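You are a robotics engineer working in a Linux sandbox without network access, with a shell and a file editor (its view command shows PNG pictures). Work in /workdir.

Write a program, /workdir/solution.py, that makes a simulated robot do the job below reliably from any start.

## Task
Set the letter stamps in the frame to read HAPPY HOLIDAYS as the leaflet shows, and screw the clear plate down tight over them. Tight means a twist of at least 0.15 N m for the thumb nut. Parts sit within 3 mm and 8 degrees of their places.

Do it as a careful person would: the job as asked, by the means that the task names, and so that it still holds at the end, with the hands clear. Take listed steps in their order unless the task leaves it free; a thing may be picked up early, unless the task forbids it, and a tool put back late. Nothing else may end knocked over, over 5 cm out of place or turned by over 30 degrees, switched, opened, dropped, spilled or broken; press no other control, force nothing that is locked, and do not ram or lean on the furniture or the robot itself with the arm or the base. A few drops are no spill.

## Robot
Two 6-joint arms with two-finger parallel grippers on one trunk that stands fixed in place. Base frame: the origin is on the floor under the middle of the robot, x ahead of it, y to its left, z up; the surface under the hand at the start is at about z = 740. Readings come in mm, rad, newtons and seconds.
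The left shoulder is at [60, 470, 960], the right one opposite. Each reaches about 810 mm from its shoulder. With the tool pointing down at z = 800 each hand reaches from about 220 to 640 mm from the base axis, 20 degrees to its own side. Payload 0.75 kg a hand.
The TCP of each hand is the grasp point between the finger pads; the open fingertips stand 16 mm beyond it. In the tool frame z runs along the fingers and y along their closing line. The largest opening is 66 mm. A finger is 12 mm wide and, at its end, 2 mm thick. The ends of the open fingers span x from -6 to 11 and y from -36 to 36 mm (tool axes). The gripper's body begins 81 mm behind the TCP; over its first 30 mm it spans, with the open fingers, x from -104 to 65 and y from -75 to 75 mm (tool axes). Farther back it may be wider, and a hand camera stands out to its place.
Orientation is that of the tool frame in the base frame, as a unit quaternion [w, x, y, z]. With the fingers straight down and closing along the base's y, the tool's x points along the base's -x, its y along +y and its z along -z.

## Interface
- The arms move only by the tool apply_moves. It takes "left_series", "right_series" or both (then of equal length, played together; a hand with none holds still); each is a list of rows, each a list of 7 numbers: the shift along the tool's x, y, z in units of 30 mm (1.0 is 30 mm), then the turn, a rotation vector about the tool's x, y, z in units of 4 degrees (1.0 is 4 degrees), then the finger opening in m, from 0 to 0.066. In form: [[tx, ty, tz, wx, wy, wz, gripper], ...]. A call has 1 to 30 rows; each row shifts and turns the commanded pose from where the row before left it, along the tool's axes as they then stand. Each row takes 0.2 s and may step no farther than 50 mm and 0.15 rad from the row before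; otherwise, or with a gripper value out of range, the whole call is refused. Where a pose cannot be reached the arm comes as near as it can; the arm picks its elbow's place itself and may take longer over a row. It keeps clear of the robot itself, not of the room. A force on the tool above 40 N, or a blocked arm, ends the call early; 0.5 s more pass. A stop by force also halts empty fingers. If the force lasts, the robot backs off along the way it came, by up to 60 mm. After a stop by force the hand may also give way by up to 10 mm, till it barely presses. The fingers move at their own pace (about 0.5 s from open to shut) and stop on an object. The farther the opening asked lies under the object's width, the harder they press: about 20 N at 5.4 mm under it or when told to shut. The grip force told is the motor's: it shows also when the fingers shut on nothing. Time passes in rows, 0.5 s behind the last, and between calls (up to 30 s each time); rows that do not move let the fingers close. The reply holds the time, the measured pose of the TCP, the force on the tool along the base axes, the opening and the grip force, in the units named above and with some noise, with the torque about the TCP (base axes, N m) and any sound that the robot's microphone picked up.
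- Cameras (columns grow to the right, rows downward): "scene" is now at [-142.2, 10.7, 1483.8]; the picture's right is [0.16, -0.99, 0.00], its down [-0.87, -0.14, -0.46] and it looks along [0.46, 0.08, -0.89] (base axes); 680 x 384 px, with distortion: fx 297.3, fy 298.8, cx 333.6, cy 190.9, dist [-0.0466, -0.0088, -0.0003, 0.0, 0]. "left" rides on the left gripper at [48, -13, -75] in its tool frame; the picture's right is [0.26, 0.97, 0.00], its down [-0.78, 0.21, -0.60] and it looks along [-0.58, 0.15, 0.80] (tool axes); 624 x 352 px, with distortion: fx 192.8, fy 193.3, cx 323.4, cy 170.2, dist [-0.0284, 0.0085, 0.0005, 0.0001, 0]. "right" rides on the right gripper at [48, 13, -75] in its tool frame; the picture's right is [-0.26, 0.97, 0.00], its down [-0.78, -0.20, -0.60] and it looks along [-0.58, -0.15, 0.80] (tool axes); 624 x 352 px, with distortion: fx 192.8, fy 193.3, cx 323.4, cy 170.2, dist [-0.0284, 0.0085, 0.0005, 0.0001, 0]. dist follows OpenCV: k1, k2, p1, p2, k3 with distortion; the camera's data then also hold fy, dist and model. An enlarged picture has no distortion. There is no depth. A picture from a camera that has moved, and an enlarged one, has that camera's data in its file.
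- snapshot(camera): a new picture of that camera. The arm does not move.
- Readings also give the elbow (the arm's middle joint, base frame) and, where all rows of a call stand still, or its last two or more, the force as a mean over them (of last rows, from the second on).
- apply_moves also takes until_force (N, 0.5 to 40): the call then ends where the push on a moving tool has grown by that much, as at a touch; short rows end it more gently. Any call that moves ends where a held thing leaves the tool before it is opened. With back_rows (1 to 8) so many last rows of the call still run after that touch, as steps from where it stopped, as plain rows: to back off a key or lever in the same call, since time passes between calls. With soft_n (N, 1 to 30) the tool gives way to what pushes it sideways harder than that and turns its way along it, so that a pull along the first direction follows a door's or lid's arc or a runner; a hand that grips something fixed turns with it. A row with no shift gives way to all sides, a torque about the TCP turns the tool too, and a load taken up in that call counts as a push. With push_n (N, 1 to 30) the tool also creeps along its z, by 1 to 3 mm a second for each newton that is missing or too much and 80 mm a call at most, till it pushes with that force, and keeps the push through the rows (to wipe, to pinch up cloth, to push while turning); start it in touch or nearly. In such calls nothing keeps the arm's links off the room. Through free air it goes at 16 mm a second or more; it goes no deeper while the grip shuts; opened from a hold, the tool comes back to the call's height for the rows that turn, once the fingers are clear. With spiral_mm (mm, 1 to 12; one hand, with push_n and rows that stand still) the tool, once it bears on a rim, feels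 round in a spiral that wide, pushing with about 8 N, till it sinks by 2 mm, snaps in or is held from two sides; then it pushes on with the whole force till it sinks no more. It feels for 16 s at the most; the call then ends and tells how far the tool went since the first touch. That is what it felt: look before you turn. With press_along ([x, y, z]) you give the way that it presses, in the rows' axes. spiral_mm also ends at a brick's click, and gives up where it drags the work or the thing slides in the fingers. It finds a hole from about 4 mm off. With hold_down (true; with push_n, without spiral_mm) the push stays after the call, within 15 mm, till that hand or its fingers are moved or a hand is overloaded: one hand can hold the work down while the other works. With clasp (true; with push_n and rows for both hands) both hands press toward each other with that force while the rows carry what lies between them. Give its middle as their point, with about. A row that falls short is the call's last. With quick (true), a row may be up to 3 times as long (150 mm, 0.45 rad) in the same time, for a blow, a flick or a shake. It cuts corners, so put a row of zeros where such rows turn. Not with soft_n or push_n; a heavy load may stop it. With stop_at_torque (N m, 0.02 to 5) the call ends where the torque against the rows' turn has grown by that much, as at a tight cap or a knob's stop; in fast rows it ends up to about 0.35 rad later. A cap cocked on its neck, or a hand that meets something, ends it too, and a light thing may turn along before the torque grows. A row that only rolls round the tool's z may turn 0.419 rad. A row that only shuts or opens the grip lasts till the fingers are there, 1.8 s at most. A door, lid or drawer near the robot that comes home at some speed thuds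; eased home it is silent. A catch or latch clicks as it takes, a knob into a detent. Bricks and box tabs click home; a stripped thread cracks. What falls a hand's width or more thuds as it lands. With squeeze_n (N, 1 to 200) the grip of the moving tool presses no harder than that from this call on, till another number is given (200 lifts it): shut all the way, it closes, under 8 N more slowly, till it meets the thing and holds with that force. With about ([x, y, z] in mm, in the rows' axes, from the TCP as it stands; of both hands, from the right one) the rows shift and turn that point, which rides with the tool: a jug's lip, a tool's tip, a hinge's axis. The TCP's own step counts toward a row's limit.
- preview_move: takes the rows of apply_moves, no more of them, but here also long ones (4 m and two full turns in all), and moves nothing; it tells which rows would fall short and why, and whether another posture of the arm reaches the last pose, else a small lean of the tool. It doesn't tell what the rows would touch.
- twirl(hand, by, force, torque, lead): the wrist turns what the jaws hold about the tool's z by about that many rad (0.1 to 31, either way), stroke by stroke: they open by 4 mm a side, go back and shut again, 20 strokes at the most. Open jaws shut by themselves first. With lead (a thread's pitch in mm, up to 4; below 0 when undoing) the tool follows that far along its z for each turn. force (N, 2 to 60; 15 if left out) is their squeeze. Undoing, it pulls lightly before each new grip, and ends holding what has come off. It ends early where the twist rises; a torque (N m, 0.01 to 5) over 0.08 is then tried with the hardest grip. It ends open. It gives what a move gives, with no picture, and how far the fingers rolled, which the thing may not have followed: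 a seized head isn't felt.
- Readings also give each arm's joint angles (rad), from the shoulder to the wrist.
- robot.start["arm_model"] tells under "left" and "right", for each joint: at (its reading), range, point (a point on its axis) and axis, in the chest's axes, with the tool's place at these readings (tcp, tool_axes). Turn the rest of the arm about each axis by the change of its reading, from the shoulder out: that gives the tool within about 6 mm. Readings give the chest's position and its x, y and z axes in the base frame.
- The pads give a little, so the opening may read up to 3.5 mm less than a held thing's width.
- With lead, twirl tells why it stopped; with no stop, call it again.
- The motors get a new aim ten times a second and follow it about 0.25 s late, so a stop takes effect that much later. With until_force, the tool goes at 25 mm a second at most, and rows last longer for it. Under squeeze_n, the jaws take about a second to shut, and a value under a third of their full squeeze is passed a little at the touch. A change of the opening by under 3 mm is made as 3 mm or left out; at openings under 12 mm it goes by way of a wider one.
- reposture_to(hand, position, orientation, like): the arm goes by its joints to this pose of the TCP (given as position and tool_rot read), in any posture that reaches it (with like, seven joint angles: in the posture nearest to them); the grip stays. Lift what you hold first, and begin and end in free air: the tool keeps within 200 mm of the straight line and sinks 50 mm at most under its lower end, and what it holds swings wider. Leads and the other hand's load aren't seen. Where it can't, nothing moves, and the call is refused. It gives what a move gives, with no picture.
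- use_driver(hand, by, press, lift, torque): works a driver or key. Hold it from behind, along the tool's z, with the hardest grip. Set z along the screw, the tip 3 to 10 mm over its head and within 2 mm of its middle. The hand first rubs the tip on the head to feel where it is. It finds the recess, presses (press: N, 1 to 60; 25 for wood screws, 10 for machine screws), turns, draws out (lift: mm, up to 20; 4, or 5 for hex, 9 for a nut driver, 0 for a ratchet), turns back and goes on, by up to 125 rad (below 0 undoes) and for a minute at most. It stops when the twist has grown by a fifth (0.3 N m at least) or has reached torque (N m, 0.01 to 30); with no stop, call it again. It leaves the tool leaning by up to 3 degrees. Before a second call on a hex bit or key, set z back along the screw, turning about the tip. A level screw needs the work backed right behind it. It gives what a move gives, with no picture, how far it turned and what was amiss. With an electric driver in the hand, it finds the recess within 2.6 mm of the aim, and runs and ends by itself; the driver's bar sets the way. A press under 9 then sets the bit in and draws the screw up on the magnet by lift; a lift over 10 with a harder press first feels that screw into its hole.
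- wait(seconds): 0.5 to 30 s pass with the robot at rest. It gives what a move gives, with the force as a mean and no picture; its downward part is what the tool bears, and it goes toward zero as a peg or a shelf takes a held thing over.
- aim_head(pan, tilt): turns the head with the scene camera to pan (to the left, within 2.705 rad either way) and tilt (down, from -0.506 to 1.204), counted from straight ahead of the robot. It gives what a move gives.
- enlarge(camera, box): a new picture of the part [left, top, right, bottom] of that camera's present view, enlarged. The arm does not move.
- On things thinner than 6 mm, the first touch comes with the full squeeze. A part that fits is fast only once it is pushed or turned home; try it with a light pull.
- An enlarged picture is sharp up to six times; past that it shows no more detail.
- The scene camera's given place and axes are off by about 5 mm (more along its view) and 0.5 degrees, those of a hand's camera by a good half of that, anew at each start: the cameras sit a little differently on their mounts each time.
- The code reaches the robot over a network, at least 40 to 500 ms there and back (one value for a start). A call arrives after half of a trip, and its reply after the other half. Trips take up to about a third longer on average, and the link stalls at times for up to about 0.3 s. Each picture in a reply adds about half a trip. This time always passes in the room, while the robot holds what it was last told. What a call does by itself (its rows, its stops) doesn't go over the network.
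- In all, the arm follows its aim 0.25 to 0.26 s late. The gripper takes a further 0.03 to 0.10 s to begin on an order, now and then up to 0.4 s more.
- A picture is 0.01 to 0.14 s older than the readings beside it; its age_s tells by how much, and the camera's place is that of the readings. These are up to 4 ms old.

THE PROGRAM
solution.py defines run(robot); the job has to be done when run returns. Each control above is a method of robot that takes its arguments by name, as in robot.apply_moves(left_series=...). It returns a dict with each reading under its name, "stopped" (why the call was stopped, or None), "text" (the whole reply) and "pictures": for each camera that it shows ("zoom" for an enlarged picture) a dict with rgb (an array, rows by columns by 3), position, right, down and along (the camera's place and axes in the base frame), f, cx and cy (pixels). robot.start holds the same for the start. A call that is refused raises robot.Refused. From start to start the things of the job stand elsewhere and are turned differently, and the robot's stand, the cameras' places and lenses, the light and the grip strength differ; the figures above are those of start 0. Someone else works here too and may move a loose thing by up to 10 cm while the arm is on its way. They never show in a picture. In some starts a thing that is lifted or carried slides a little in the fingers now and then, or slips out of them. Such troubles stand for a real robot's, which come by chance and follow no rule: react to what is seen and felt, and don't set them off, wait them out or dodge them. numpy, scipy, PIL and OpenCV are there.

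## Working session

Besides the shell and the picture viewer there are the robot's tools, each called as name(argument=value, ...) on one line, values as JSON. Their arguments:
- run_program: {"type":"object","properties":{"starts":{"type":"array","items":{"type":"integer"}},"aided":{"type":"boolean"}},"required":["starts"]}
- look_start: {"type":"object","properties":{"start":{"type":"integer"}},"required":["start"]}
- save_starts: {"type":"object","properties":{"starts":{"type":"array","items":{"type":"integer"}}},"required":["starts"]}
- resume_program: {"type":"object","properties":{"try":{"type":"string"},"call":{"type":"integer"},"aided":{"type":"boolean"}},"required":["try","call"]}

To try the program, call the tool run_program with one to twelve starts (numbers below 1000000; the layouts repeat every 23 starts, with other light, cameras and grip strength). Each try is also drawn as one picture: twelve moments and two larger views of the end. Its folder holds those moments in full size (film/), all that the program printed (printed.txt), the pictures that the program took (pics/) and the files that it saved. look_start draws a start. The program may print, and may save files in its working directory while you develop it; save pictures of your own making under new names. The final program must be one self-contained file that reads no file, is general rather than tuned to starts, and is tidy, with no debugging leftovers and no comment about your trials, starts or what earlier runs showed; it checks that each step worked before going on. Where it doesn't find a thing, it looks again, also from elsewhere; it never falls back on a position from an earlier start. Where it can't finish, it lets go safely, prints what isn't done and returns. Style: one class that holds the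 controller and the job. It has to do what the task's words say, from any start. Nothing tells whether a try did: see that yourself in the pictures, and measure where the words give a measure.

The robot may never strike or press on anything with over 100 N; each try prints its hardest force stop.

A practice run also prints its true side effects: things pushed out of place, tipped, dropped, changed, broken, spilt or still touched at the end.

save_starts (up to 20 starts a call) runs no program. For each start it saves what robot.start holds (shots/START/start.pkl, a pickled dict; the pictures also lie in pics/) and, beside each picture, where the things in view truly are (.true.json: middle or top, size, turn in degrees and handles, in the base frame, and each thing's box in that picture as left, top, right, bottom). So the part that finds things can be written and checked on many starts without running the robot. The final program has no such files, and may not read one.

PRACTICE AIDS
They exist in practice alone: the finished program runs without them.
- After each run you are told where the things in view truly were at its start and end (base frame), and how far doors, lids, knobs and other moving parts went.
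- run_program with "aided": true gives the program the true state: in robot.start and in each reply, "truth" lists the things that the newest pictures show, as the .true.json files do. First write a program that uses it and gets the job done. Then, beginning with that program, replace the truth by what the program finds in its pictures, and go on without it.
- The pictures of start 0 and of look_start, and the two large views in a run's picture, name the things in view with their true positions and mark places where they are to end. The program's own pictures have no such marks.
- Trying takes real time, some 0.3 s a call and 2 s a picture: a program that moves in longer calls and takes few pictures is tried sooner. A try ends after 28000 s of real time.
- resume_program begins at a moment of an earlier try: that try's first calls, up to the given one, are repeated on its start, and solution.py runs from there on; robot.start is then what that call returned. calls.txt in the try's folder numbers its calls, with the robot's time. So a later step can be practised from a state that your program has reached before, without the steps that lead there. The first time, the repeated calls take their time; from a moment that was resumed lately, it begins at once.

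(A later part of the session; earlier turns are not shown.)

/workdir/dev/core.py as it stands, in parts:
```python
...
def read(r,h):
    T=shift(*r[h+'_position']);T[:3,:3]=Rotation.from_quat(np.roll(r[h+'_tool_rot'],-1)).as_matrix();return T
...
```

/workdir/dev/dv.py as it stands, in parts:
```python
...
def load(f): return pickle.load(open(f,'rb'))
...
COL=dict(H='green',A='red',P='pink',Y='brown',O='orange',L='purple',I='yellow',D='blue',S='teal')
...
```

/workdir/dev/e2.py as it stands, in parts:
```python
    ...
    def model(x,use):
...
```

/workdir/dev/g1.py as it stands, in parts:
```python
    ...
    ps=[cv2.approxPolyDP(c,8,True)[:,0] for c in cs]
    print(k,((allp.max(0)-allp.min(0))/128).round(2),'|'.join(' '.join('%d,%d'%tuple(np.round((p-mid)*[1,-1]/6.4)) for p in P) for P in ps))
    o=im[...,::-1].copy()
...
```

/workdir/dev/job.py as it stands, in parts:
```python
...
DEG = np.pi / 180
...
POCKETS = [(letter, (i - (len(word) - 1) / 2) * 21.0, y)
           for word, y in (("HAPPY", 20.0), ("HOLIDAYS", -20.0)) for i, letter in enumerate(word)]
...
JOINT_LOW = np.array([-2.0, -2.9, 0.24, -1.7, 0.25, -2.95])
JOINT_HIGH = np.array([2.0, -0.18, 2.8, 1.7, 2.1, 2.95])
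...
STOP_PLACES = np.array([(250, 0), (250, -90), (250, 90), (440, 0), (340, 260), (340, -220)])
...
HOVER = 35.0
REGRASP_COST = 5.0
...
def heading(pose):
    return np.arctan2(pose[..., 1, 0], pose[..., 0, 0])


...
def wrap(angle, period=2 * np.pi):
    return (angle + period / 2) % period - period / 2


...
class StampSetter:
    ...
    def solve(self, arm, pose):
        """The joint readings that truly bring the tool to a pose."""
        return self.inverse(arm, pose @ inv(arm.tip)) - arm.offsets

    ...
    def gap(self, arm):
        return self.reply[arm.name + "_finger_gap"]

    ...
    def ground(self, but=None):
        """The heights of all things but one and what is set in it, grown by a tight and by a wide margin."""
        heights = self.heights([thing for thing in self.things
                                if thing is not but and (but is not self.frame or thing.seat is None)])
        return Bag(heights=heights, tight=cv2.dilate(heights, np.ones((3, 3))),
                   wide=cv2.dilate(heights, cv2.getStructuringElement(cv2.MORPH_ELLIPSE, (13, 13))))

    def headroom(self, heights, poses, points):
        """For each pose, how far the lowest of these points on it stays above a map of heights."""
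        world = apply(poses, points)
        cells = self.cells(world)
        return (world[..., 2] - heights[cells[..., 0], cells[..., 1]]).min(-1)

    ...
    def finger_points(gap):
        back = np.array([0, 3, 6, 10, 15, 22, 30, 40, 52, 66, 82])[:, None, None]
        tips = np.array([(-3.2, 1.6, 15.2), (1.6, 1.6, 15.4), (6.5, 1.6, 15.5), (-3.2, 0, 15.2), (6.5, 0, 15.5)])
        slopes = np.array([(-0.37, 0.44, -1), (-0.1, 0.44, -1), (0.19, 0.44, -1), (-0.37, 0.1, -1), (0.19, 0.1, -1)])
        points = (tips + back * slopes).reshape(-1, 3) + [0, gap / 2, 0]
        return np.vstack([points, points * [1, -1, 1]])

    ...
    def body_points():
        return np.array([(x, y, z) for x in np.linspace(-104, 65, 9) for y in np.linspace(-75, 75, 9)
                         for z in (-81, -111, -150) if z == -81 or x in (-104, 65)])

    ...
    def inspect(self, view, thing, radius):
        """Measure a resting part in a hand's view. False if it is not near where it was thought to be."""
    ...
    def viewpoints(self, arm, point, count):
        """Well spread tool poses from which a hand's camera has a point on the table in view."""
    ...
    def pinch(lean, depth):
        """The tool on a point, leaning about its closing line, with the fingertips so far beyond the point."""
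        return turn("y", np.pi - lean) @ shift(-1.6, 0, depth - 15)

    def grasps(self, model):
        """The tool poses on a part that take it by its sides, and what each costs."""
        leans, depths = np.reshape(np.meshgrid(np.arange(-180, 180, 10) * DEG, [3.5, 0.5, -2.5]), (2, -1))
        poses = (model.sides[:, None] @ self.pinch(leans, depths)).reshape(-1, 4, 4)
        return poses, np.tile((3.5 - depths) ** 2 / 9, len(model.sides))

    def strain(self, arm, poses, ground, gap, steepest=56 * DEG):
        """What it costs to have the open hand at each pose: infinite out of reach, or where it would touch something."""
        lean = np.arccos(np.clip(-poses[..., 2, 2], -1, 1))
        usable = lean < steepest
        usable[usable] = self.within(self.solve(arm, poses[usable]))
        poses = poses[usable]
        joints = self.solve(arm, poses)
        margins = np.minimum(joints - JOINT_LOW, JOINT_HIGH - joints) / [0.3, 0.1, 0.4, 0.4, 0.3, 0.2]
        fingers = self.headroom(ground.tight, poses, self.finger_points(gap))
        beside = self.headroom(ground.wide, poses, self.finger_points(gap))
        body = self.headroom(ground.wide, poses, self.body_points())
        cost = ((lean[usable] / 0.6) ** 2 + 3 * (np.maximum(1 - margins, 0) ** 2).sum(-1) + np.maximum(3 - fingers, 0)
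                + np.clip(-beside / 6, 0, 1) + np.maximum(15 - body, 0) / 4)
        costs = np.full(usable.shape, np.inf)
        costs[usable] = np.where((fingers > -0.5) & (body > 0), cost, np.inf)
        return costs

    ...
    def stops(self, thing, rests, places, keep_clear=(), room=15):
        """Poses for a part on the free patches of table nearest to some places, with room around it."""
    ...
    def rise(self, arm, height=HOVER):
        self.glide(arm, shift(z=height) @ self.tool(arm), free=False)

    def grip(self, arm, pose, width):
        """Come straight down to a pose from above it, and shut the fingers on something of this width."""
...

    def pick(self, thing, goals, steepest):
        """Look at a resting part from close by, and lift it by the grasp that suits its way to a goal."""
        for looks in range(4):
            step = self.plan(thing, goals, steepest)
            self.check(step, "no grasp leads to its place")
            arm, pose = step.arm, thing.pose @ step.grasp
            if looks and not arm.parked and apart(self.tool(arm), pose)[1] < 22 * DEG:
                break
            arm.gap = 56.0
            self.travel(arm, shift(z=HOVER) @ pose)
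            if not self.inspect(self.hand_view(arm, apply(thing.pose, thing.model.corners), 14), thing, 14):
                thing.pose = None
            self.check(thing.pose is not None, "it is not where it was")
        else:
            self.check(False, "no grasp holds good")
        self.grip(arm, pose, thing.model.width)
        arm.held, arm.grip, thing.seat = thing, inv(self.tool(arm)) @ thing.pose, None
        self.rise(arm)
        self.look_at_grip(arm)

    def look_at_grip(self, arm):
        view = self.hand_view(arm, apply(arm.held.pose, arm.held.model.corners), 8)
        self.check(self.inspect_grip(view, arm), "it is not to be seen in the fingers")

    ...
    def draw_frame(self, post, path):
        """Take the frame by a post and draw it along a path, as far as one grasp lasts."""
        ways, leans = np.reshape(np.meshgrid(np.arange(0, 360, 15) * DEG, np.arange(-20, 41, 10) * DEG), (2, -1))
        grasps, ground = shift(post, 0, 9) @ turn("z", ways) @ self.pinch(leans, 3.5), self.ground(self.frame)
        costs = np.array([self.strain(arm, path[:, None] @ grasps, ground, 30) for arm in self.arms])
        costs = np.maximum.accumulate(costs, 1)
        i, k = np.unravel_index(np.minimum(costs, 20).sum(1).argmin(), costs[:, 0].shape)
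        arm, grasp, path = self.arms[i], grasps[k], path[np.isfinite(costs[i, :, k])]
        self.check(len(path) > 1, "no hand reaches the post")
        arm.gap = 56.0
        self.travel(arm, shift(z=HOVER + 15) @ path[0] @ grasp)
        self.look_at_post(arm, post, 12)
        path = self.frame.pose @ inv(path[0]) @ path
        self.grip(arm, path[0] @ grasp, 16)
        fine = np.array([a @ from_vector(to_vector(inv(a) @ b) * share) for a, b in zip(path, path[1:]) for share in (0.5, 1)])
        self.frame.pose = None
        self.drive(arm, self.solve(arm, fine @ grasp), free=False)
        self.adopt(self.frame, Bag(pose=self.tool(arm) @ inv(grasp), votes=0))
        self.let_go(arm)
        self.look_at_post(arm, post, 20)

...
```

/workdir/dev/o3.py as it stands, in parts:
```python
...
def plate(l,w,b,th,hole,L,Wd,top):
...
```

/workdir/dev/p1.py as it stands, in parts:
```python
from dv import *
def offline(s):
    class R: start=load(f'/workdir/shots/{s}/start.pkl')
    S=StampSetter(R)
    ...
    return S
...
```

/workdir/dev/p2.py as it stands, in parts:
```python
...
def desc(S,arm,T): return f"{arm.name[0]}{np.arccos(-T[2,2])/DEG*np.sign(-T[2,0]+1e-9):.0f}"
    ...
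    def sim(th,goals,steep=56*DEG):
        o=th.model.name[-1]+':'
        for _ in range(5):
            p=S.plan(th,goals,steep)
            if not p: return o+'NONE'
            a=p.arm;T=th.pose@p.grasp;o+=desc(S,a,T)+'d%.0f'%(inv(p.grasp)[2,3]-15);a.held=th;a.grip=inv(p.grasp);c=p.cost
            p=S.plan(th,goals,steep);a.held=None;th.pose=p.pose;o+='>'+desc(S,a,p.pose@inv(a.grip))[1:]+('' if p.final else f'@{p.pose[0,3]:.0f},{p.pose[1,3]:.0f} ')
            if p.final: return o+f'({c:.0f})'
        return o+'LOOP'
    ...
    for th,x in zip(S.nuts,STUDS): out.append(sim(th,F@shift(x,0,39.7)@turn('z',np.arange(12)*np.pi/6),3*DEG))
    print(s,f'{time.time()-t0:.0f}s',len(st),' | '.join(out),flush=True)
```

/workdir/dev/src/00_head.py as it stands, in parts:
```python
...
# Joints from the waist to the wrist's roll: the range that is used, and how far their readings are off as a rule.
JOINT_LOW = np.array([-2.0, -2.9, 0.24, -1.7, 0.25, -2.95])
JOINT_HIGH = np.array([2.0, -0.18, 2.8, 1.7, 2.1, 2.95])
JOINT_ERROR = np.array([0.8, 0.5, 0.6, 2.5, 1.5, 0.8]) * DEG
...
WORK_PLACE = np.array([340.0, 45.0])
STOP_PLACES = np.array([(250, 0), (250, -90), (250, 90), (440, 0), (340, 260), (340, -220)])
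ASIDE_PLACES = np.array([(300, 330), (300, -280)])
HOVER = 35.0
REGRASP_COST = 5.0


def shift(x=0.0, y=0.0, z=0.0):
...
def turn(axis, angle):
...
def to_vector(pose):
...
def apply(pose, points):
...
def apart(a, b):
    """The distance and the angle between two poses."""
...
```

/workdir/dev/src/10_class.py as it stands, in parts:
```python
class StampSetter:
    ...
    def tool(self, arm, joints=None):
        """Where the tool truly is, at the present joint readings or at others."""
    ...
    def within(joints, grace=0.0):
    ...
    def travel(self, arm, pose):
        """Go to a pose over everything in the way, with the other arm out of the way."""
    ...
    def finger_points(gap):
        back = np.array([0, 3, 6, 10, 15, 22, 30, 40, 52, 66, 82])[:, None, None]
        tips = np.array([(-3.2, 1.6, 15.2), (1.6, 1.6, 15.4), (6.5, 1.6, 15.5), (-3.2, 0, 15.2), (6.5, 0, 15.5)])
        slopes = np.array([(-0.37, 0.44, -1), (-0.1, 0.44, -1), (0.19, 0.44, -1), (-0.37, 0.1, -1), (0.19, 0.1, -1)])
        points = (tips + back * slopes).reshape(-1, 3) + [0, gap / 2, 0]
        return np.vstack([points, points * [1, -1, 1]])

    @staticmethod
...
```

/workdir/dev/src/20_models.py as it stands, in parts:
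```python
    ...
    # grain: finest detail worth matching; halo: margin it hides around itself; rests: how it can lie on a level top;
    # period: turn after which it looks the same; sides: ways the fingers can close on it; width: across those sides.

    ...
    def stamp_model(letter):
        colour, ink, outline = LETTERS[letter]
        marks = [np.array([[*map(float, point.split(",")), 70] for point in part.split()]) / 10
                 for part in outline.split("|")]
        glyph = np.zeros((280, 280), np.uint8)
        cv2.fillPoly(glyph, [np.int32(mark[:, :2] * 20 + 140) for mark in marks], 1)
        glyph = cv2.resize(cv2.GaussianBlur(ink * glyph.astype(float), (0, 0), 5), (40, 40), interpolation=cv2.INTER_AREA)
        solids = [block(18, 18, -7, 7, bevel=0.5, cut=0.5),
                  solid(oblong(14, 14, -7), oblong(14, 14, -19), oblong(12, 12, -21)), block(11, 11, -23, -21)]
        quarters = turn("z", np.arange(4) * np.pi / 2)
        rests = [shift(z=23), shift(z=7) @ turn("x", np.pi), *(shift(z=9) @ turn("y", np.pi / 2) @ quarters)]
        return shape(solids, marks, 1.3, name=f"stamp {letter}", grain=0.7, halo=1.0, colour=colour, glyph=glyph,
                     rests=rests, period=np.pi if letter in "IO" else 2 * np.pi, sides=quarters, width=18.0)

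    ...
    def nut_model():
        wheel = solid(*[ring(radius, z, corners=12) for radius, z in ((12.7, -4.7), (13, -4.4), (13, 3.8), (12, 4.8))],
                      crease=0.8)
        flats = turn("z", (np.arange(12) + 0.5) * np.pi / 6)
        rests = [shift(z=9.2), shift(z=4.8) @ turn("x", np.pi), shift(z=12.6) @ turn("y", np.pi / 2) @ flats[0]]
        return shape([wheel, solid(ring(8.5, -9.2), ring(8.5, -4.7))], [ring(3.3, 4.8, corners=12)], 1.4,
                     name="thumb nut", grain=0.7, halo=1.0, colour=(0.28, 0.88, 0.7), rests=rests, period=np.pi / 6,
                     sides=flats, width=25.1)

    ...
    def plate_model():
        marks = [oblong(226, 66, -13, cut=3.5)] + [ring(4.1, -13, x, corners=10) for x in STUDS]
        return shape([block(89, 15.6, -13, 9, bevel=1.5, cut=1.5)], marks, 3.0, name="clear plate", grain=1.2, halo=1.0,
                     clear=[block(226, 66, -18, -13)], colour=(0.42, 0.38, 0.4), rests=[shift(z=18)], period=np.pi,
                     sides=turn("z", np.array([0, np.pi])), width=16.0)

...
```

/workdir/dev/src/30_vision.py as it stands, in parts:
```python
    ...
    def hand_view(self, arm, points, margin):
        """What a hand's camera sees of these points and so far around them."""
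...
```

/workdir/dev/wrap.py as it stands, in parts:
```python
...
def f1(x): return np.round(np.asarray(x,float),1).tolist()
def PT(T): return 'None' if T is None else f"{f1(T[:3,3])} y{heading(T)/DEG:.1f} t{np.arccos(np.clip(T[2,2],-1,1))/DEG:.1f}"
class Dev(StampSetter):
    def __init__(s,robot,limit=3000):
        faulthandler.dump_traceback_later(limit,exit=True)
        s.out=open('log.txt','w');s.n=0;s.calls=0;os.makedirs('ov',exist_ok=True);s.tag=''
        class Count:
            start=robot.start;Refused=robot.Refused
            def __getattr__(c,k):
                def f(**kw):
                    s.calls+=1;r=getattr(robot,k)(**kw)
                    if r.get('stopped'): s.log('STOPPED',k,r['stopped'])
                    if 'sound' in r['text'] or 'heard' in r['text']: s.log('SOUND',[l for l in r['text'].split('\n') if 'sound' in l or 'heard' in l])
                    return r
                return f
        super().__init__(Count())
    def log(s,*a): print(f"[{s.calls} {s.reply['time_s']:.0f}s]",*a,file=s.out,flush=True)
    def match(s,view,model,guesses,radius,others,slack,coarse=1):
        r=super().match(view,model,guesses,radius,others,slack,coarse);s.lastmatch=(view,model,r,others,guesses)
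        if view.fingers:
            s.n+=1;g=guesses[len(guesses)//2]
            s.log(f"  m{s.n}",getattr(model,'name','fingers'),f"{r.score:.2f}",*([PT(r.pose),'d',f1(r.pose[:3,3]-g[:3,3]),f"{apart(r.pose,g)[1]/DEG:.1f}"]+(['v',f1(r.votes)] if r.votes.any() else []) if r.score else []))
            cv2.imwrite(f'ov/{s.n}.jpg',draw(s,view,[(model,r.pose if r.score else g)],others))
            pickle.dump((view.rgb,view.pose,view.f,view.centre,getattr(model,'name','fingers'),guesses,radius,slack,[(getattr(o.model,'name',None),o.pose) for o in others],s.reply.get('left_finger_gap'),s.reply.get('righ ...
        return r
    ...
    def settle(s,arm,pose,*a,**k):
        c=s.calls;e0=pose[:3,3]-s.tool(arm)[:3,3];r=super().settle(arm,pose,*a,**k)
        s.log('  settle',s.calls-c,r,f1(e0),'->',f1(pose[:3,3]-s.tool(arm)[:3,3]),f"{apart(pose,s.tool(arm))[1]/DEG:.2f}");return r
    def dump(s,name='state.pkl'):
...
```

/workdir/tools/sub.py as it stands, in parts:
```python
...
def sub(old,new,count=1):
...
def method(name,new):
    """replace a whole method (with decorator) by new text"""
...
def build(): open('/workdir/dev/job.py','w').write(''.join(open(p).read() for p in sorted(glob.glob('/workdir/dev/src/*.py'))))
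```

```bash
cd /workdir/dev && cat > p3.py <<'E'
from p1 import *
import job
st=load('/workdir/shots/0/start.pkl')['arm_model']
for h in st: print(h,np.array(st[h]['range']).tolist(),st[h]['at'])
for s in range(12):
    S=offline(s);print(s,[(t.model.name[-1],int(min(norm(t.pose[:2,3]-a.shoulder[:2,3]) for a in S.arms))) for t in S.parts if min(norm(t.pose[:2,3]-a.shoulder[:2,3]) for a in S.arms)>640])
for s,k in((1,12),(6,5),(7,15),(11,15)):
    S=offline(s);th=S.parts[k];S.plate.pose=None;a=min(S.arms,key=lambda a:norm(th.pose[:2,3]-a.shoulder[:2,3]));d=th.pose[:2,3]-a.shoulder[:2,3]
    print(s,th.model.name,th.pose[:3,3],norm(d),'delta',wrap(heading(th.pose)-np.arctan2(d[1],d[0]),np.pi/2)/DEG)
    G,_=S.grasps(th.model);P=th.pose@G;g=S.ground(th);lean=np.arccos(np.clip(-P[:,2,2],-1,1))/DEG;q=S.solve(a,P)
    f=S.headroom(g.tight,P,S.finger_points(th.model.width+10));b=S.headroom(g.wide,P,S.body_points())
    ok=np.flatnonzero((lean<72)&(q[:,2]>0.01))
    for i in ok[np.argsort(q[ok,1])][:8]: print('   lean %.0f'%(lean[i]*np.sign(-P[i,2,0])),'depth %.1f'%(15-inv(G[i])[2,3]),q[i],'f %.1f b %.1f'%(f[i],b[i]))
E
python3 p3.py
```

```text
left [[-3.05433, 3.05433], [-1.81514, 1.22173], [0.0, 0.0], [0.03491, 3.10669], [-3.05433, 3.05433], [-1.8326, 2.19911], [-3.05433, 3.05433]] [0.61732, 0.06528, 0.0, 1.58109, 0.00175, 1.50674, 0.61558]
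right [[-3.05433, 3.05433], [-1.81514, 1.22173], [0.0, 0.0], [0.03491, 3.10669], [-3.05433, 3.05433], [-1.8326, 2.19911], [-3.05433, 3.05433]] [0.94422, 0.48293, 0.0, 1.00444, 0.00157, 1.66888, 0.93986]
0 [('H', 648), ('A', 681), ('t', 685)]
1 [('Y', 660), ('Y', 712)]
2 [('H', 660), ('O', 699), ('Y', 665), ('t', 678)]
3 [('Y', 643), ('O', 658), ('t', 689)]
4 [('Y', 681), ('t', 662)]
5 [('H', 653), ('O', 664)]
6 [('P', 686), ('Y', 708)]
7 [('P', 674), ('t', 704)]
8 [('Y', 677)]
9 [('H', 648), ('t', 684)]
10 [('H', 677), ('P', 647), ('O', 681)]
11 [('P', 659), ('t', 681)]
1 stamp Y [ 726.27 -217.07  763.  ] 712.5317656107483 delta -31.69502184843733
   lean 60 depth -2.5 [ 0.54 -0.2   0.71 -1.36  0.63  1.74] f 19.8 b -2.2
   lean -60 depth -2.5 [ 0.54 -0.19  0.71 -1.38  0.63 -1.39] f 20.0 b -38.7
   lean -50 depth -2.5 [ 0.52 -0.19  0.59 -0.94  0.67 -1.82] f 20.8 b -14.1
   lean 50 depth -2.5 [ 0.51 -0.19  0.57 -0.92  0.67  1.3 ] f 20.5 b 18.3
   lean 60 depth 0.5 [ 0.54 -0.18  0.68 -1.35  0.63  1.72] f 18.3 b -3.7
   lean -60 depth 0.5 [ 0.54 -0.18  0.69 -1.36  0.63 -1.4 ] f 18.5 b -40.2
   lean -50 depth 0.5 [ 0.51 -0.18  0.57 -0.93  0.67 -1.83] f 18.9 b -16.0
   lean 50 depth 0.5 [ 0.51 -0.17  0.55 -0.91  0.67  1.29] f 18.6 b 16.3
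6 stamp Y [765.96 407.89 763.  ] 708.6817682181971 delta -36.67231155519386
   lean 60 depth -2.5 [ 0.11 -0.16  0.63 -1.29  0.73  1.71] f 19.8 b 2.3
   lean -60 depth -2.5 [ 0.11 -0.16  0.64 -1.3   0.73 -1.42] f 20.0 b -34.2
   lean -50 depth -2.5 [ 0.08 -0.15  0.51 -0.93  0.77 -1.78] f 20.8 b -24.6
   lean 50 depth -2.5 [ 0.08 -0.15  0.5  -0.92  0.77  1.35] f 20.5 b 27.0
   lean 60 depth 0.5 [ 0.11 -0.15  0.61 -1.28  0.73  1.7 ] f 18.3 b 0.8
   lean -60 depth 0.5 [ 0.11 -0.15  0.61 -1.29  0.73 -1.43] f 18.5 b -35.7
   lean -50 depth 0.5 [ 0.08 -0.14  0.49 -0.92  0.77 -1.79] f 18.9 b -26.5
   lean 50 depth 0.5 [ 0.08 -0.14  0.47 -0.91  0.78  1.33] f 18.6 b 35.8
7 thumb nut [ 710.98 -201.86  749.2 ] 704.0399432663543 delta -22.010905875164774
   lean -50 depth -2.5 [ 0.43 -0.32  0.92 -0.86  0.16 -2.19] f 7.0 b -27.9
   lean 50 depth -2.5 [ 0.43 -0.32  0.91 -0.81  0.17  0.9 ] f 6.7 b 15.9
   lean 60 depth -2.5 [ 0.43 -0.31  1.02 -2.46  0.23  2.56] f 6.0 b -15.9
   lean -60 depth -2.5 [ 0.44 -0.31  1.03 -2.48  0.24 -0.56] f 6.2 b -52.5
   lean -50 depth 0.5 [ 0.43 -0.31  0.9  -0.83  0.17 -2.22] f 5.1 b -29.8
   lean 50 depth 0.5 [ 0.43 -0.31  0.89 -0.78  0.17  0.87] f 4.8 b 14.0
   lean 60 depth 0.5 [ 0.43 -0.3   1.   -2.44  0.22  2.54] f 4.5 b -6.0
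   lean -60 depth 0.5 [ 0.43 -0.3   1.01 -2.46  0.23 -0.58] f 4.7 b -54.0
11 thumb nut [ 636.74 -304.13  744.8 ] 600.1226944685003 delta 7.553448697332355
   lean -40 depth -2.5 [ 0.32 -0.58  1.4  -1.04  0.13 -1.98] f -4.5 b -3.6
   lean 40 depth -2.5 [ 0.32 -0.58  1.39 -0.97  0.13  1.09] f -4.8 b 23.5
   lean -40 depth 0.5 [ 0.32 -0.57  1.39 -1.03  0.13 -1.99] f -6.8 b -5.9
   lean 40 depth 0.5 [ 0.32 -0.57  1.38 -0.96  0.13  1.08] f -7.1 b 29.2
   lean 50 depth -2.5 [ 0.33 -0.57  1.5  -2.58  0.26  2.71] f -6.2 b 3.5
   lean -50 depth -2.5 [ 0.33 -0.57  1.51 -2.6   0.27 -0.41] f -9.0 b -28.8
   lean -40 depth 3.5 [ 0.32 -0.56  1.38 -1.02  0.13 -2.  ] f -9.1 b -8.2
   lean 50 depth 0.5 [ 0.33 -0.56  1.49 -2.58  0.26  2.71] f -8.2 b 1.6
```

```bash
cd /workdir && cat > /tmp/e.py <<'E'
import sys;sys.path.insert(0,'/workdir/tools')
from sub import *
sub("JOINT_LOW = np.array([-2.0, -2.9, 0.24, -1.7, 0.25, -2.95])\nJOINT_HIGH = np.array([2.0, -0.18,","JOINT_LOW = np.array([-2.0, -2.9, 0.24, -1.7, 0.16, -2.95])\nJOINT_HIGH = np.array([2.0, -0.175,")
sub("[(250, 0), (250, -90), (250, 90), (440, 0), (340, 260), (340, -220)]","[(250, 0), (420, 70), (420, 0), (340, 260), (340, -200)]")
sub('''period=np.pi if letter in "IO" else 2 * np.pi, sides=quarters, width=18.0)''','''period=np.pi if letter in "IO" else 2 * np.pi, width=18.0,
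                     sides=[(k * np.pi / 4, 24.7 if k % 2 else 18.0) for k in range(8)])''')
sub('''        flats = turn("z", (np.arange(12) + 0.5) * np.pi / 6)
''','''        flats = (np.arange(12) + 0.5) * np.pi / 6
''')
sub('''turn("y", np.pi / 2) @ flats[0]]''','''turn("y", np.pi / 2) @ turn("z", flats[0])]''')
sub("sides=flats, width=25.1)","sides=[(flat, 25.1) for flat in flats], width=25.1)")
sub('''sides=turn("z", np.array([0, np.pi])), width=16.0)''','''sides=[(0, 16.0), (np.pi, 16.0)], width=16.0)''')
sub("sides: ways the fingers can close on it; width: across those sides.","sides: turn and width of each way to close on it; width: the least of those.")
sub('''        points = (tips + back * slopes).reshape(-1, 3) + [0, gap / 2, 0]
        return np.vstack([points, points * [1, -1, 1]])
''','''        points = (tips + back * slopes).reshape(-1, 3) + np.multiply.outer(gap, [[0, 0.5, 0]])
        return np.concatenate([points, points * [1, -1, 1]], -2)
''')
method('grasps','''
    def grasps(self, model):
        """The tool poses on a part that take it by its sides, how wide it is there, and what each costs."""
        sides, leans, depths = np.reshape(np.meshgrid(
            np.arange(len(model.sides)), np.arange(-180, 180, 10) * DEG, [3.5, 0.5, -2.5]), (3, -1))
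        ways, widths = np.array(model.sides)[sides.astype(int)].T
        return turn("z", ways) @ self.pinch(leans, depths), widths, (3.5 - depths) ** 2 / 9 + widths - model.width
''')
method('strain','''
    def strain(self, arm, poses, ground, width, steepest=STEEPEST):
        """What it costs to open the hand around this width at each pose: infinite out of reach, or where it would touch."""
        lean = np.arccos(np.clip(-poses[..., 2, 2], -1, 1))
        usable = (lean < steepest) & (abs(poses[..., 2, 1]) < 0.4)
        usable[usable] = self.within(self.solve(arm, poses[usable]))
        poses, points = poses[usable], self.finger_points(np.broadcast_to(width, usable.shape)[usable] + 10)
        joints = self.solve(arm, poses)
        margins = np.minimum(joints - JOINT_LOW, JOINT_HIGH - joints) / [0.3, 0.1, 0.4, 0.4, 0.35, 0.2]
        fingers, beside = (self.headroom(heights, poses, points) for heights in (ground.tight, ground.wide))
        body = self.headroom(ground.wide, poses, self.body_points())
        cost = ((lean[usable] / 0.6) ** 2 + 3 * (np.maximum(1 - margins, 0) ** 2).sum(-1) + np.maximum(3 - fingers, 0)
                + np.clip(-beside / 6, 0, 1) + np.maximum(15 - body, 0) / 4)
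        costs = np.full(usable.shape, np.inf)
        costs[usable] = np.where((fingers > -0.5) & (body > 0), cost, np.inf)
        return costs
''')
method('plan','''
    def plan(self, thing, goals, steepest):
        """The next step on the cheapest way of a part to one of its goals, by way of the table where need be.

        For a resting part that is an arm and a grasp, for a held part a pose to put it at. None if there is no way.
        At a goal the part is held by its narrow sides, and the hand leans less than the steepest angle.
        """
        model, ground, holder = thing.model, self.ground(thing), self.holder(thing)
        grasps, widths, prices = self.grasps(model)
        for rests, enough in (([], REGRASP_COST + 1), (model.rests[:1], np.inf), (model.rests, np.inf)):
            poses = np.vstack([goals, self.stops(thing, rests, STOP_PLACES)])
            final = np.arange(len(poses)) < len(goals)
            limits = np.where(final[:, None], steepest * (widths == model.width), STEEPEST)
            costs = np.array([self.strain(arm, poses[:, None] @ grasps, ground, widths, limits) for arm in self.arms])
            values = np.where(final, 0, np.inf)
            for _ in range(4):
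                onward = (costs + values[:, None]).min(1) + prices
                values = np.minimum(values, (costs + onward[:, None]).min((0, 2)) + REGRASP_COST)
            if holder:
                limits = np.where(final, steepest * (self.gap(holder) < model.width + 2), STEEPEST + 0.1)
                totals = values + self.strain(holder, poses @ inv(holder.grip), ground, self.gap(holder), limits)
                step = Bag(arm=holder, pose=poses[totals.argmin()], final=final[totals.argmin()])
            else:
                totals = onward + [self.strain(arm, thing.pose @ grasps, ground, widths)
                                   + np.minimum(2 * apart(self.tool(arm), thing.pose @ grasps)[1] + arm.parked, 1)
                                   for arm in self.arms]
                i, k = np.unravel_index(totals.argmin(), totals.shape)
                step = Bag(arm=self.arms[i], pose=thing.pose @ grasps[k], width=widths[k])
            if totals.min() < enough:
                return step
        return None
''')
sub("REGRASP_COST = 5.0\n","STEEPEST = 56 * DEG\nREGRASP_COST = 5.0\n")
sub("steepest=56 * DEG):","steepest=STEEPEST):")
sub("ground, 30) for arm","ground, 20) for arm")
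method('pick','''
    def pick(self, thing, goals, steepest):
        """Look at a resting part from close by, and lift it by the grasp that suits its way to a goal."""
        step = self.plan(thing, goals, steepest)
        for _ in range(3):
            arm = step.arm if step else self.arms[int(thing.pose[1, 3] < 0)]
            poses = [shift(z=HOVER) @ step.pose] if step else self.viewpoints(arm, thing.pose[:3, 3], 1)
            self.check(len(poses), "it is out of reach")
            arm.gap = 56.0
            self.travel(arm, poses[0])
            if not self.inspect(self.hand_view(arm, apply(thing.pose, thing.model.corners), 14), thing, 14):
                thing.pose = None
            self.check(thing.pose is not None, "it is not where it was")
            step = self.plan(thing, goals, steepest)
            self.check(step, "no grasp leads to its place")
            if step.arm is arm and apart(poses[0], step.pose)[1] < 22 * DEG:
                self.grip(arm, step.pose, step.width)
                arm.held, arm.grip, thing.seat = thing, inv(self.tool(arm)) @ thing.pose, None
                self.rise(arm)
                return self.look_at_grip(arm)
        self.check(False, "no grasp holds good")
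''')
build()
E
python3 /tmp/e.py; cd dev
python3 - <<'E'
s=open('p2.py').read()
s=s.replace("""a=p.arm;T=th.pose@p.grasp;o+=desc(S,a,T)+'d%.0f'%(inv(p.grasp)[2,3]-15);a.held=th;a.grip=inv(p.grasp);c=p.cost""","""a=p.arm;T=p.pose;a.grip=inv(T)@th.pose;o+=desc(S,a,T)+('' if a.grip[2,3]<12 else 'd%.0f'%(15-a.grip[2,3]))+'*'*int(p.width>th.model.width);a.held=th;S.reply[a.name+'_finger_gap']=p.width-1""")
s=s.replace("o+='>'+desc(S,a,p.pose@inv(a.grip))[1:]+(","o+=('>'+desc(S,a,p.pose@inv(a.grip))[1:] if abs(a.grip[2,2]*0+(p.pose@inv(a.grip))[2,2]-T[2,2])>.01 else '')+(").replace("return o+f'({c:.0f})'","return o").replace("' | '.join","'|'.join")
open('p2.py','w').write(s)
E
export OMP_NUM_THREADS=1; (timeout 500 python3 p2.py 0 1 2 3 4 5 > /tmp/a.txt 2>&1 &  timeout 500 python3 p2.py 6 7 8 9 10 11 > /tmp/b.txt 2>&1; wait); cat /tmp/a.txt /tmp/b.txt | sed 's/-0/0/g'
python3 - <<'E'
s=open('wrap.py').read()
s=s.replace("""                    if r.get('stopped')""","""                    if r.get('truth'): s.truth=r['truth']
                    if k in('apply_moves','twirl','wait','reposture_to'): s.trace.append((s.calls,k,kw,{a:b for a,b in r.items() if a not in('pictures','text','truth')}))
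                    if r.get('stopped')""").replace("s.tag=''","s.tag='';s.truth=[];s.trace=[];s.drives=[]")
s=s.replace("""(['v',f1(r.votes)] if r.votes.any() else []) if r.score else []))""","""(['v',f1(r.votes)] if r.votes.any() else [])+s.true(model,r.pose) if r.score else []))""")
s=s.replace("""s.log('  settle',s.calls-c,r,""","""s.log('  settle',s.calls-c,""")
s+='''    def true(s,model,T):
        if not s.truth or not hasattr(model,'name'): return []
        key=COL[model.name[-1]] if model.glyph is not None else model.name.split()[-1]
        c=[t for t in s.truth if key in t['name'] and 'centre' in t]
        if not c: return []
        t=min(c,key=lambda t:norm(np.array(t['centre'])-T[:3,3]));return ['TRUE',f1(t['centre']),t.get('yaw')]
    def send(s,arm,commands):
        c0,q0,t0=arm.command,arm.joints,s.reply['time_s'];super().send(arm,commands)
        s.drives.append(dict(call=s.calls,arm=arm.name,c0=c0,q0=q0,t0=t0,c=np.array(commands),q=arm.joints,t=s.reply['time_s'],held=arm.held and arm.held.model.name,free=s.free))
    free=False
    def drive(s,arm,path,free=True):
        s.free=free;super().drive(arm,path,free);s.free=False
    def plan(s,thing,goals,steepest):
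        t=time.time();p=super().plan(thing,goals,steepest);T=p and (p.pose@inv(p.arm.grip) if p.arm.held else p.pose)
        s.log(' plan',thing.model.name,*([p.arm.name,'lean %.0f'%(np.arccos(min(1,-T[2,2]))/DEG*np.sign(-T[2,0])),getattr(p,'final','depth %.1f w%.0f'%(15-(inv(T)@thing.pose)[2,3],getattr(p,'width',0))),PT(p.pose) if p.arm.held else '',np.round(s.solve(p.arm,T),2).tolist()] if p else ['NONE']),'%.1fs'%(time.time()-t));return p
    def sink(s,arm,pose,slack):
        try: super().sink(arm,pose,slack)
        finally: s.log('  sink miss',f1(s.tool(arm)[:3,3]-pose[:3,3]),'F',s.reply[arm.name+'_wrist_force'])
    def set_gap(s,arm,gap):
        r=super().set_gap(arm,gap);s.log('  gap',gap and round(gap),r,s.reply[arm.name+'_gripper_force']);return r
    def inspect_grip(s,view,arm):
        g=arm.grip;r=super().inspect_grip(view,arm);v=to_vector(arm.grip@inv(g));s.log('  grip',r,f1(arm.grip[:3,3]),'moved',f1(arm.grip[:3,3]-g[:3,3]),f1(v[3:]/DEG));return r
    def check(s,c,trouble):
        if not c: s.log('!!! TROUBLE',trouble)
        super().check(c,trouble)
    def attempt(s,name,*a):
        s.log('=====',name);s.dump(f'state{s.calls}.pkl')
        try: return super().attempt(name,*a)
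        finally: pickle.dump((s.trace,s.drives),open('trace.pkl','wb'))
    def draw_frame(s,post,path):
        s.log(' DRAW',post,len(path),PT(path[0]),'->',PT(path[-1]));super().draw_frame(post,path);s.log(' DRAWN',PT(s.frame.pose))
    def calibrate_arms(s):
        super().calibrate_arms()
        for a in s.arms: s.log(a.name,'off',a.offsets/DEG,'tip',a.tip[:3,3],'mount',to_vector(inv(a.told_mount)@a.mount)*[1,1,1,57,57,57])
        s.log('head',to_vector(inv(s.head)@s.head_error@s.head)*[1,1,1,57,57,57],[PT(t.pose) for t in s.fixtures])
'''
open('wrap.py','w').write(s)
E
cat > ../solution.py <<'E'
import sys; sys.path.insert(0,'/workdir/dev')
from wrap import *
def run(robot):
    S=Dev(robot,1500)
    try:
        S.attempt('prepare',S.prepare)
        S.attempt('haul',S.haul_frame)
        for st,(l,x,y) in list(zip(S.stamps,POCKETS))[:3]: S.attempt(l,S.set_stamp,st,x,y)
    except RuntimeError as e: print('gave up',e)
    S.dump()
E
```

```text
0 5s 2 H:l-20d0|A:l40@340,260 l0|P:l0|P:l0|Y:r10d1|H:l-10|O:l-10|L:l0|I:l0|D:l0|A:l0|Y:l0|S:l0|e:r0|t:r0|t:r30d1@430,70 l0
1 11s 3 H:l0|A:l0d0|P:l0|P:l0|Y:l30d1|H:l50d0>-40@440,0 r40>-50@340,-200 r0|O:l0|L:l0|I:l0|D:l0|A:l0|Y:r40d1*@430,70 l0|S:l0|e:r-10|t:r0|t:l20@340,260 l0
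2 3s 3 H:l30d0|A:l0|P:l-20d0|P:l0|Y:l0|H:l0|O:l40@430,70 l0|L:l0|I:l0|D:l0|A:l0|Y:r30d0|S:l0|e:r-10|t:r30@420,0 l0|t:r0
3 3s 3 clear Y:l0|H:l0|A:l0|P:l0|P:l0|Y:r-20d0|H:l0|O:r40d0|L:l0|I:l0|D:l0|A:l0|Y:l0|S:l0|e:r-10|t:r0|t:r30d1@430,70 l0
4 5s 5 clear A:l0|clear O:l0|clear Y:l-10|H:l0|A:l0|P:l0|P:l0|Y:r50@340,-200 r0|H:l0|O:l0|L:l0|I:l0|D:l0|A:l0|Y:l0|S:l0|e:r0|t:r30d0@420,70 l0|t:r0
5 4s 3 clear Y:l0|clear t:l0|H:l20d1|A:l0|P:l0|P:l0|Y:l0|H:l0|O:l-30@340,260 l0|L:l0|I:l0|D:l0|A:l0|Y:r20d0|S:l0|e:r-10|t:l0|t:r20@420,70 l0
6 6s 3 clear H:l0|clear t:r0|H:l0|A:l0|P:l50@340,260 l0|P:l0|Y:l40*@340,260 l0|H:l0|O:l0|L:l0|I:l0|D:l0|A:l0|Y:l40d0|S:l0|e:r-10|t:r0|t:r20@420,70 l0
7 4s 4 clear O:r0|H:l0|A:l0|P:l30@340,260 l0|P:l0|Y:l0|H:l0|O:r-20d1|L:l0|I:l0|D:l0|A:l0|Y:r0|S:l0|e:r-10|t:r20@420,70 l0|t:NONE
8 4s 3 clear A:l0|clear t:r0|H:l0|A:l0|P:l0d-2|P:l0|Y:l30d1|H:l0|O:l0|L:l0|I:l0|D:l0|A:l0|Y:r20d0|S:l0|e:r0|t:r0|t:r-10@420,0 l0
9 3s 2 H:l-30d0|A:l0|P:l0|P:l0|Y:l-10|H:l0|O:l20@340,260 l0|L:l0|I:l0|D:l0|A:l0|Y:r0|S:l0|e:r-20|t:r-10@420,0 l0|t:r30d1@340,-200 r0
10 5s 4 clear A:l0|clear Y:l0|clear t:r0|H:l-30d1|A:l0|P:l20@340,260 l0|P:l0|Y:l0|H:l0|O:l30@340,260 l0|L:l0|I:l0|D:l0|A:l0|Y:l0|S:l0|e:r-20|t:r-10@420,0 l0|t:r0
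11 5s 3 H:l0|A:l0|P:l-30@340,260 l0|P:l0|Y:l0|H:l0|O:l0|L:l0|I:l0|D:l-10d0|A:l0|Y:r0|S:l0|e:r-10|t:r30d0@430,70 l0|t:NONE
```

run_program(starts=[0], aided=true)

```text
start 0: the program ran to its end; ended at 555 s after 298 calls; force stops 0; side effects: none; picture: runs/015_start0/film.png
truly, at the start (base frame, mm): stamp frame middle [495.0, -1.0, 764.0], turned 164.0 degrees; red letter stamp middle [661.0, 150.0, 755.0], turned 31.0 degrees; red letter stamp middle [600.0, 304.0, 764.0], turned -90.0 degrees; blue letter stamp middle [600.0, 256.0, 764.0], turned -90.0 degrees; green letter stamp middle [386.0, 215.0, 755.0], turned -171.0 degrees; green letter stamp middle [679.0, 273.0, 755.0], turned 100.0 degrees; yellow letter stamp middle [550.0, 304.0, 764.0], turned -90.0 degrees; purple letter stamp middle [550.0, 256.0, 764.0], turned -90.0 degrees; orange letter stamp middle [667.0, 380.0, 755.0], turned -149.0 degrees; pink letter stamp middle [432.0, 238.0, 755.0], turned -82.0 degrees; pink letter stamp middle [500.0, 304.0, 764.0], turned -90.0 degrees; teal letter stamp middle [500.0, 256.0, 764.0], turned -90.0 degrees; brown letter stamp middle [438.0, 326.0, 755.0], turned -163.0 degrees; brown letter stamp middle [271.0, -247.0, 755.0], turned 67.0 degrees; clear keeper plate middle [563.0, -254.0, 774.0], turned -89.0 degrees; thumb nut middle [374.0, -160.0, 747.0], turned 15.0 degrees
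truly, at the end (base frame, mm): stamp frame middle [327.0, 66.0, 764.0], turned 98.0 degrees; red letter stamp middle [661.0, 150.0, 755.0], turned 31.0 degrees; red letter stamp middle [600.0, 304.0, 764.0], turned -90.0 degrees; blue letter stamp middle [600.0, 256.0, 764.0], turned -90.0 degrees; green letter stamp middle [298.0, 331.0, 755.0], turned 0.0 degrees; green letter stamp middle [313.0, 21.0, 757.0], turned 98.0 degrees; yellow letter stamp middle [550.0, 304.0, 764.0], turned -90.0 degrees; purple letter stamp middle [550.0, 256.0, 764.0], turned -90.0 degrees; orange letter stamp middle [667.0, 380.0, 755.0], turned -149.0 degrees; pink letter stamp middle [432.0, 238.0, 755.0], turned -82.0 degrees; pink letter stamp middle [500.0, 304.0, 764.0], turned -90.0 degrees; teal letter stamp middle [500.0, 256.0, 764.0], turned -90.0 degrees; brown letter stamp middle [438.0, 326.0, 755.0], turned -163.0 degrees; brown letter stamp middle [271.0, -247.0, 755.0], turned 67.0 degrees; clear keeper plate middle [563.0, -254.0, 774.0], turned -89.0 degrees; thumb nut middle [374.0, -160.0, 747.0], turned 15.0 degrees
haul: stopped in row 12 (left hand): the held thing left the tool; the commanded pose is now the measured one
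H: it does not sit right
H: it does not sit right
H: it does not sit right
H: it does not sit right
H: it does not sit right
H: it does not sit right
gave up H: it does not sit right
```

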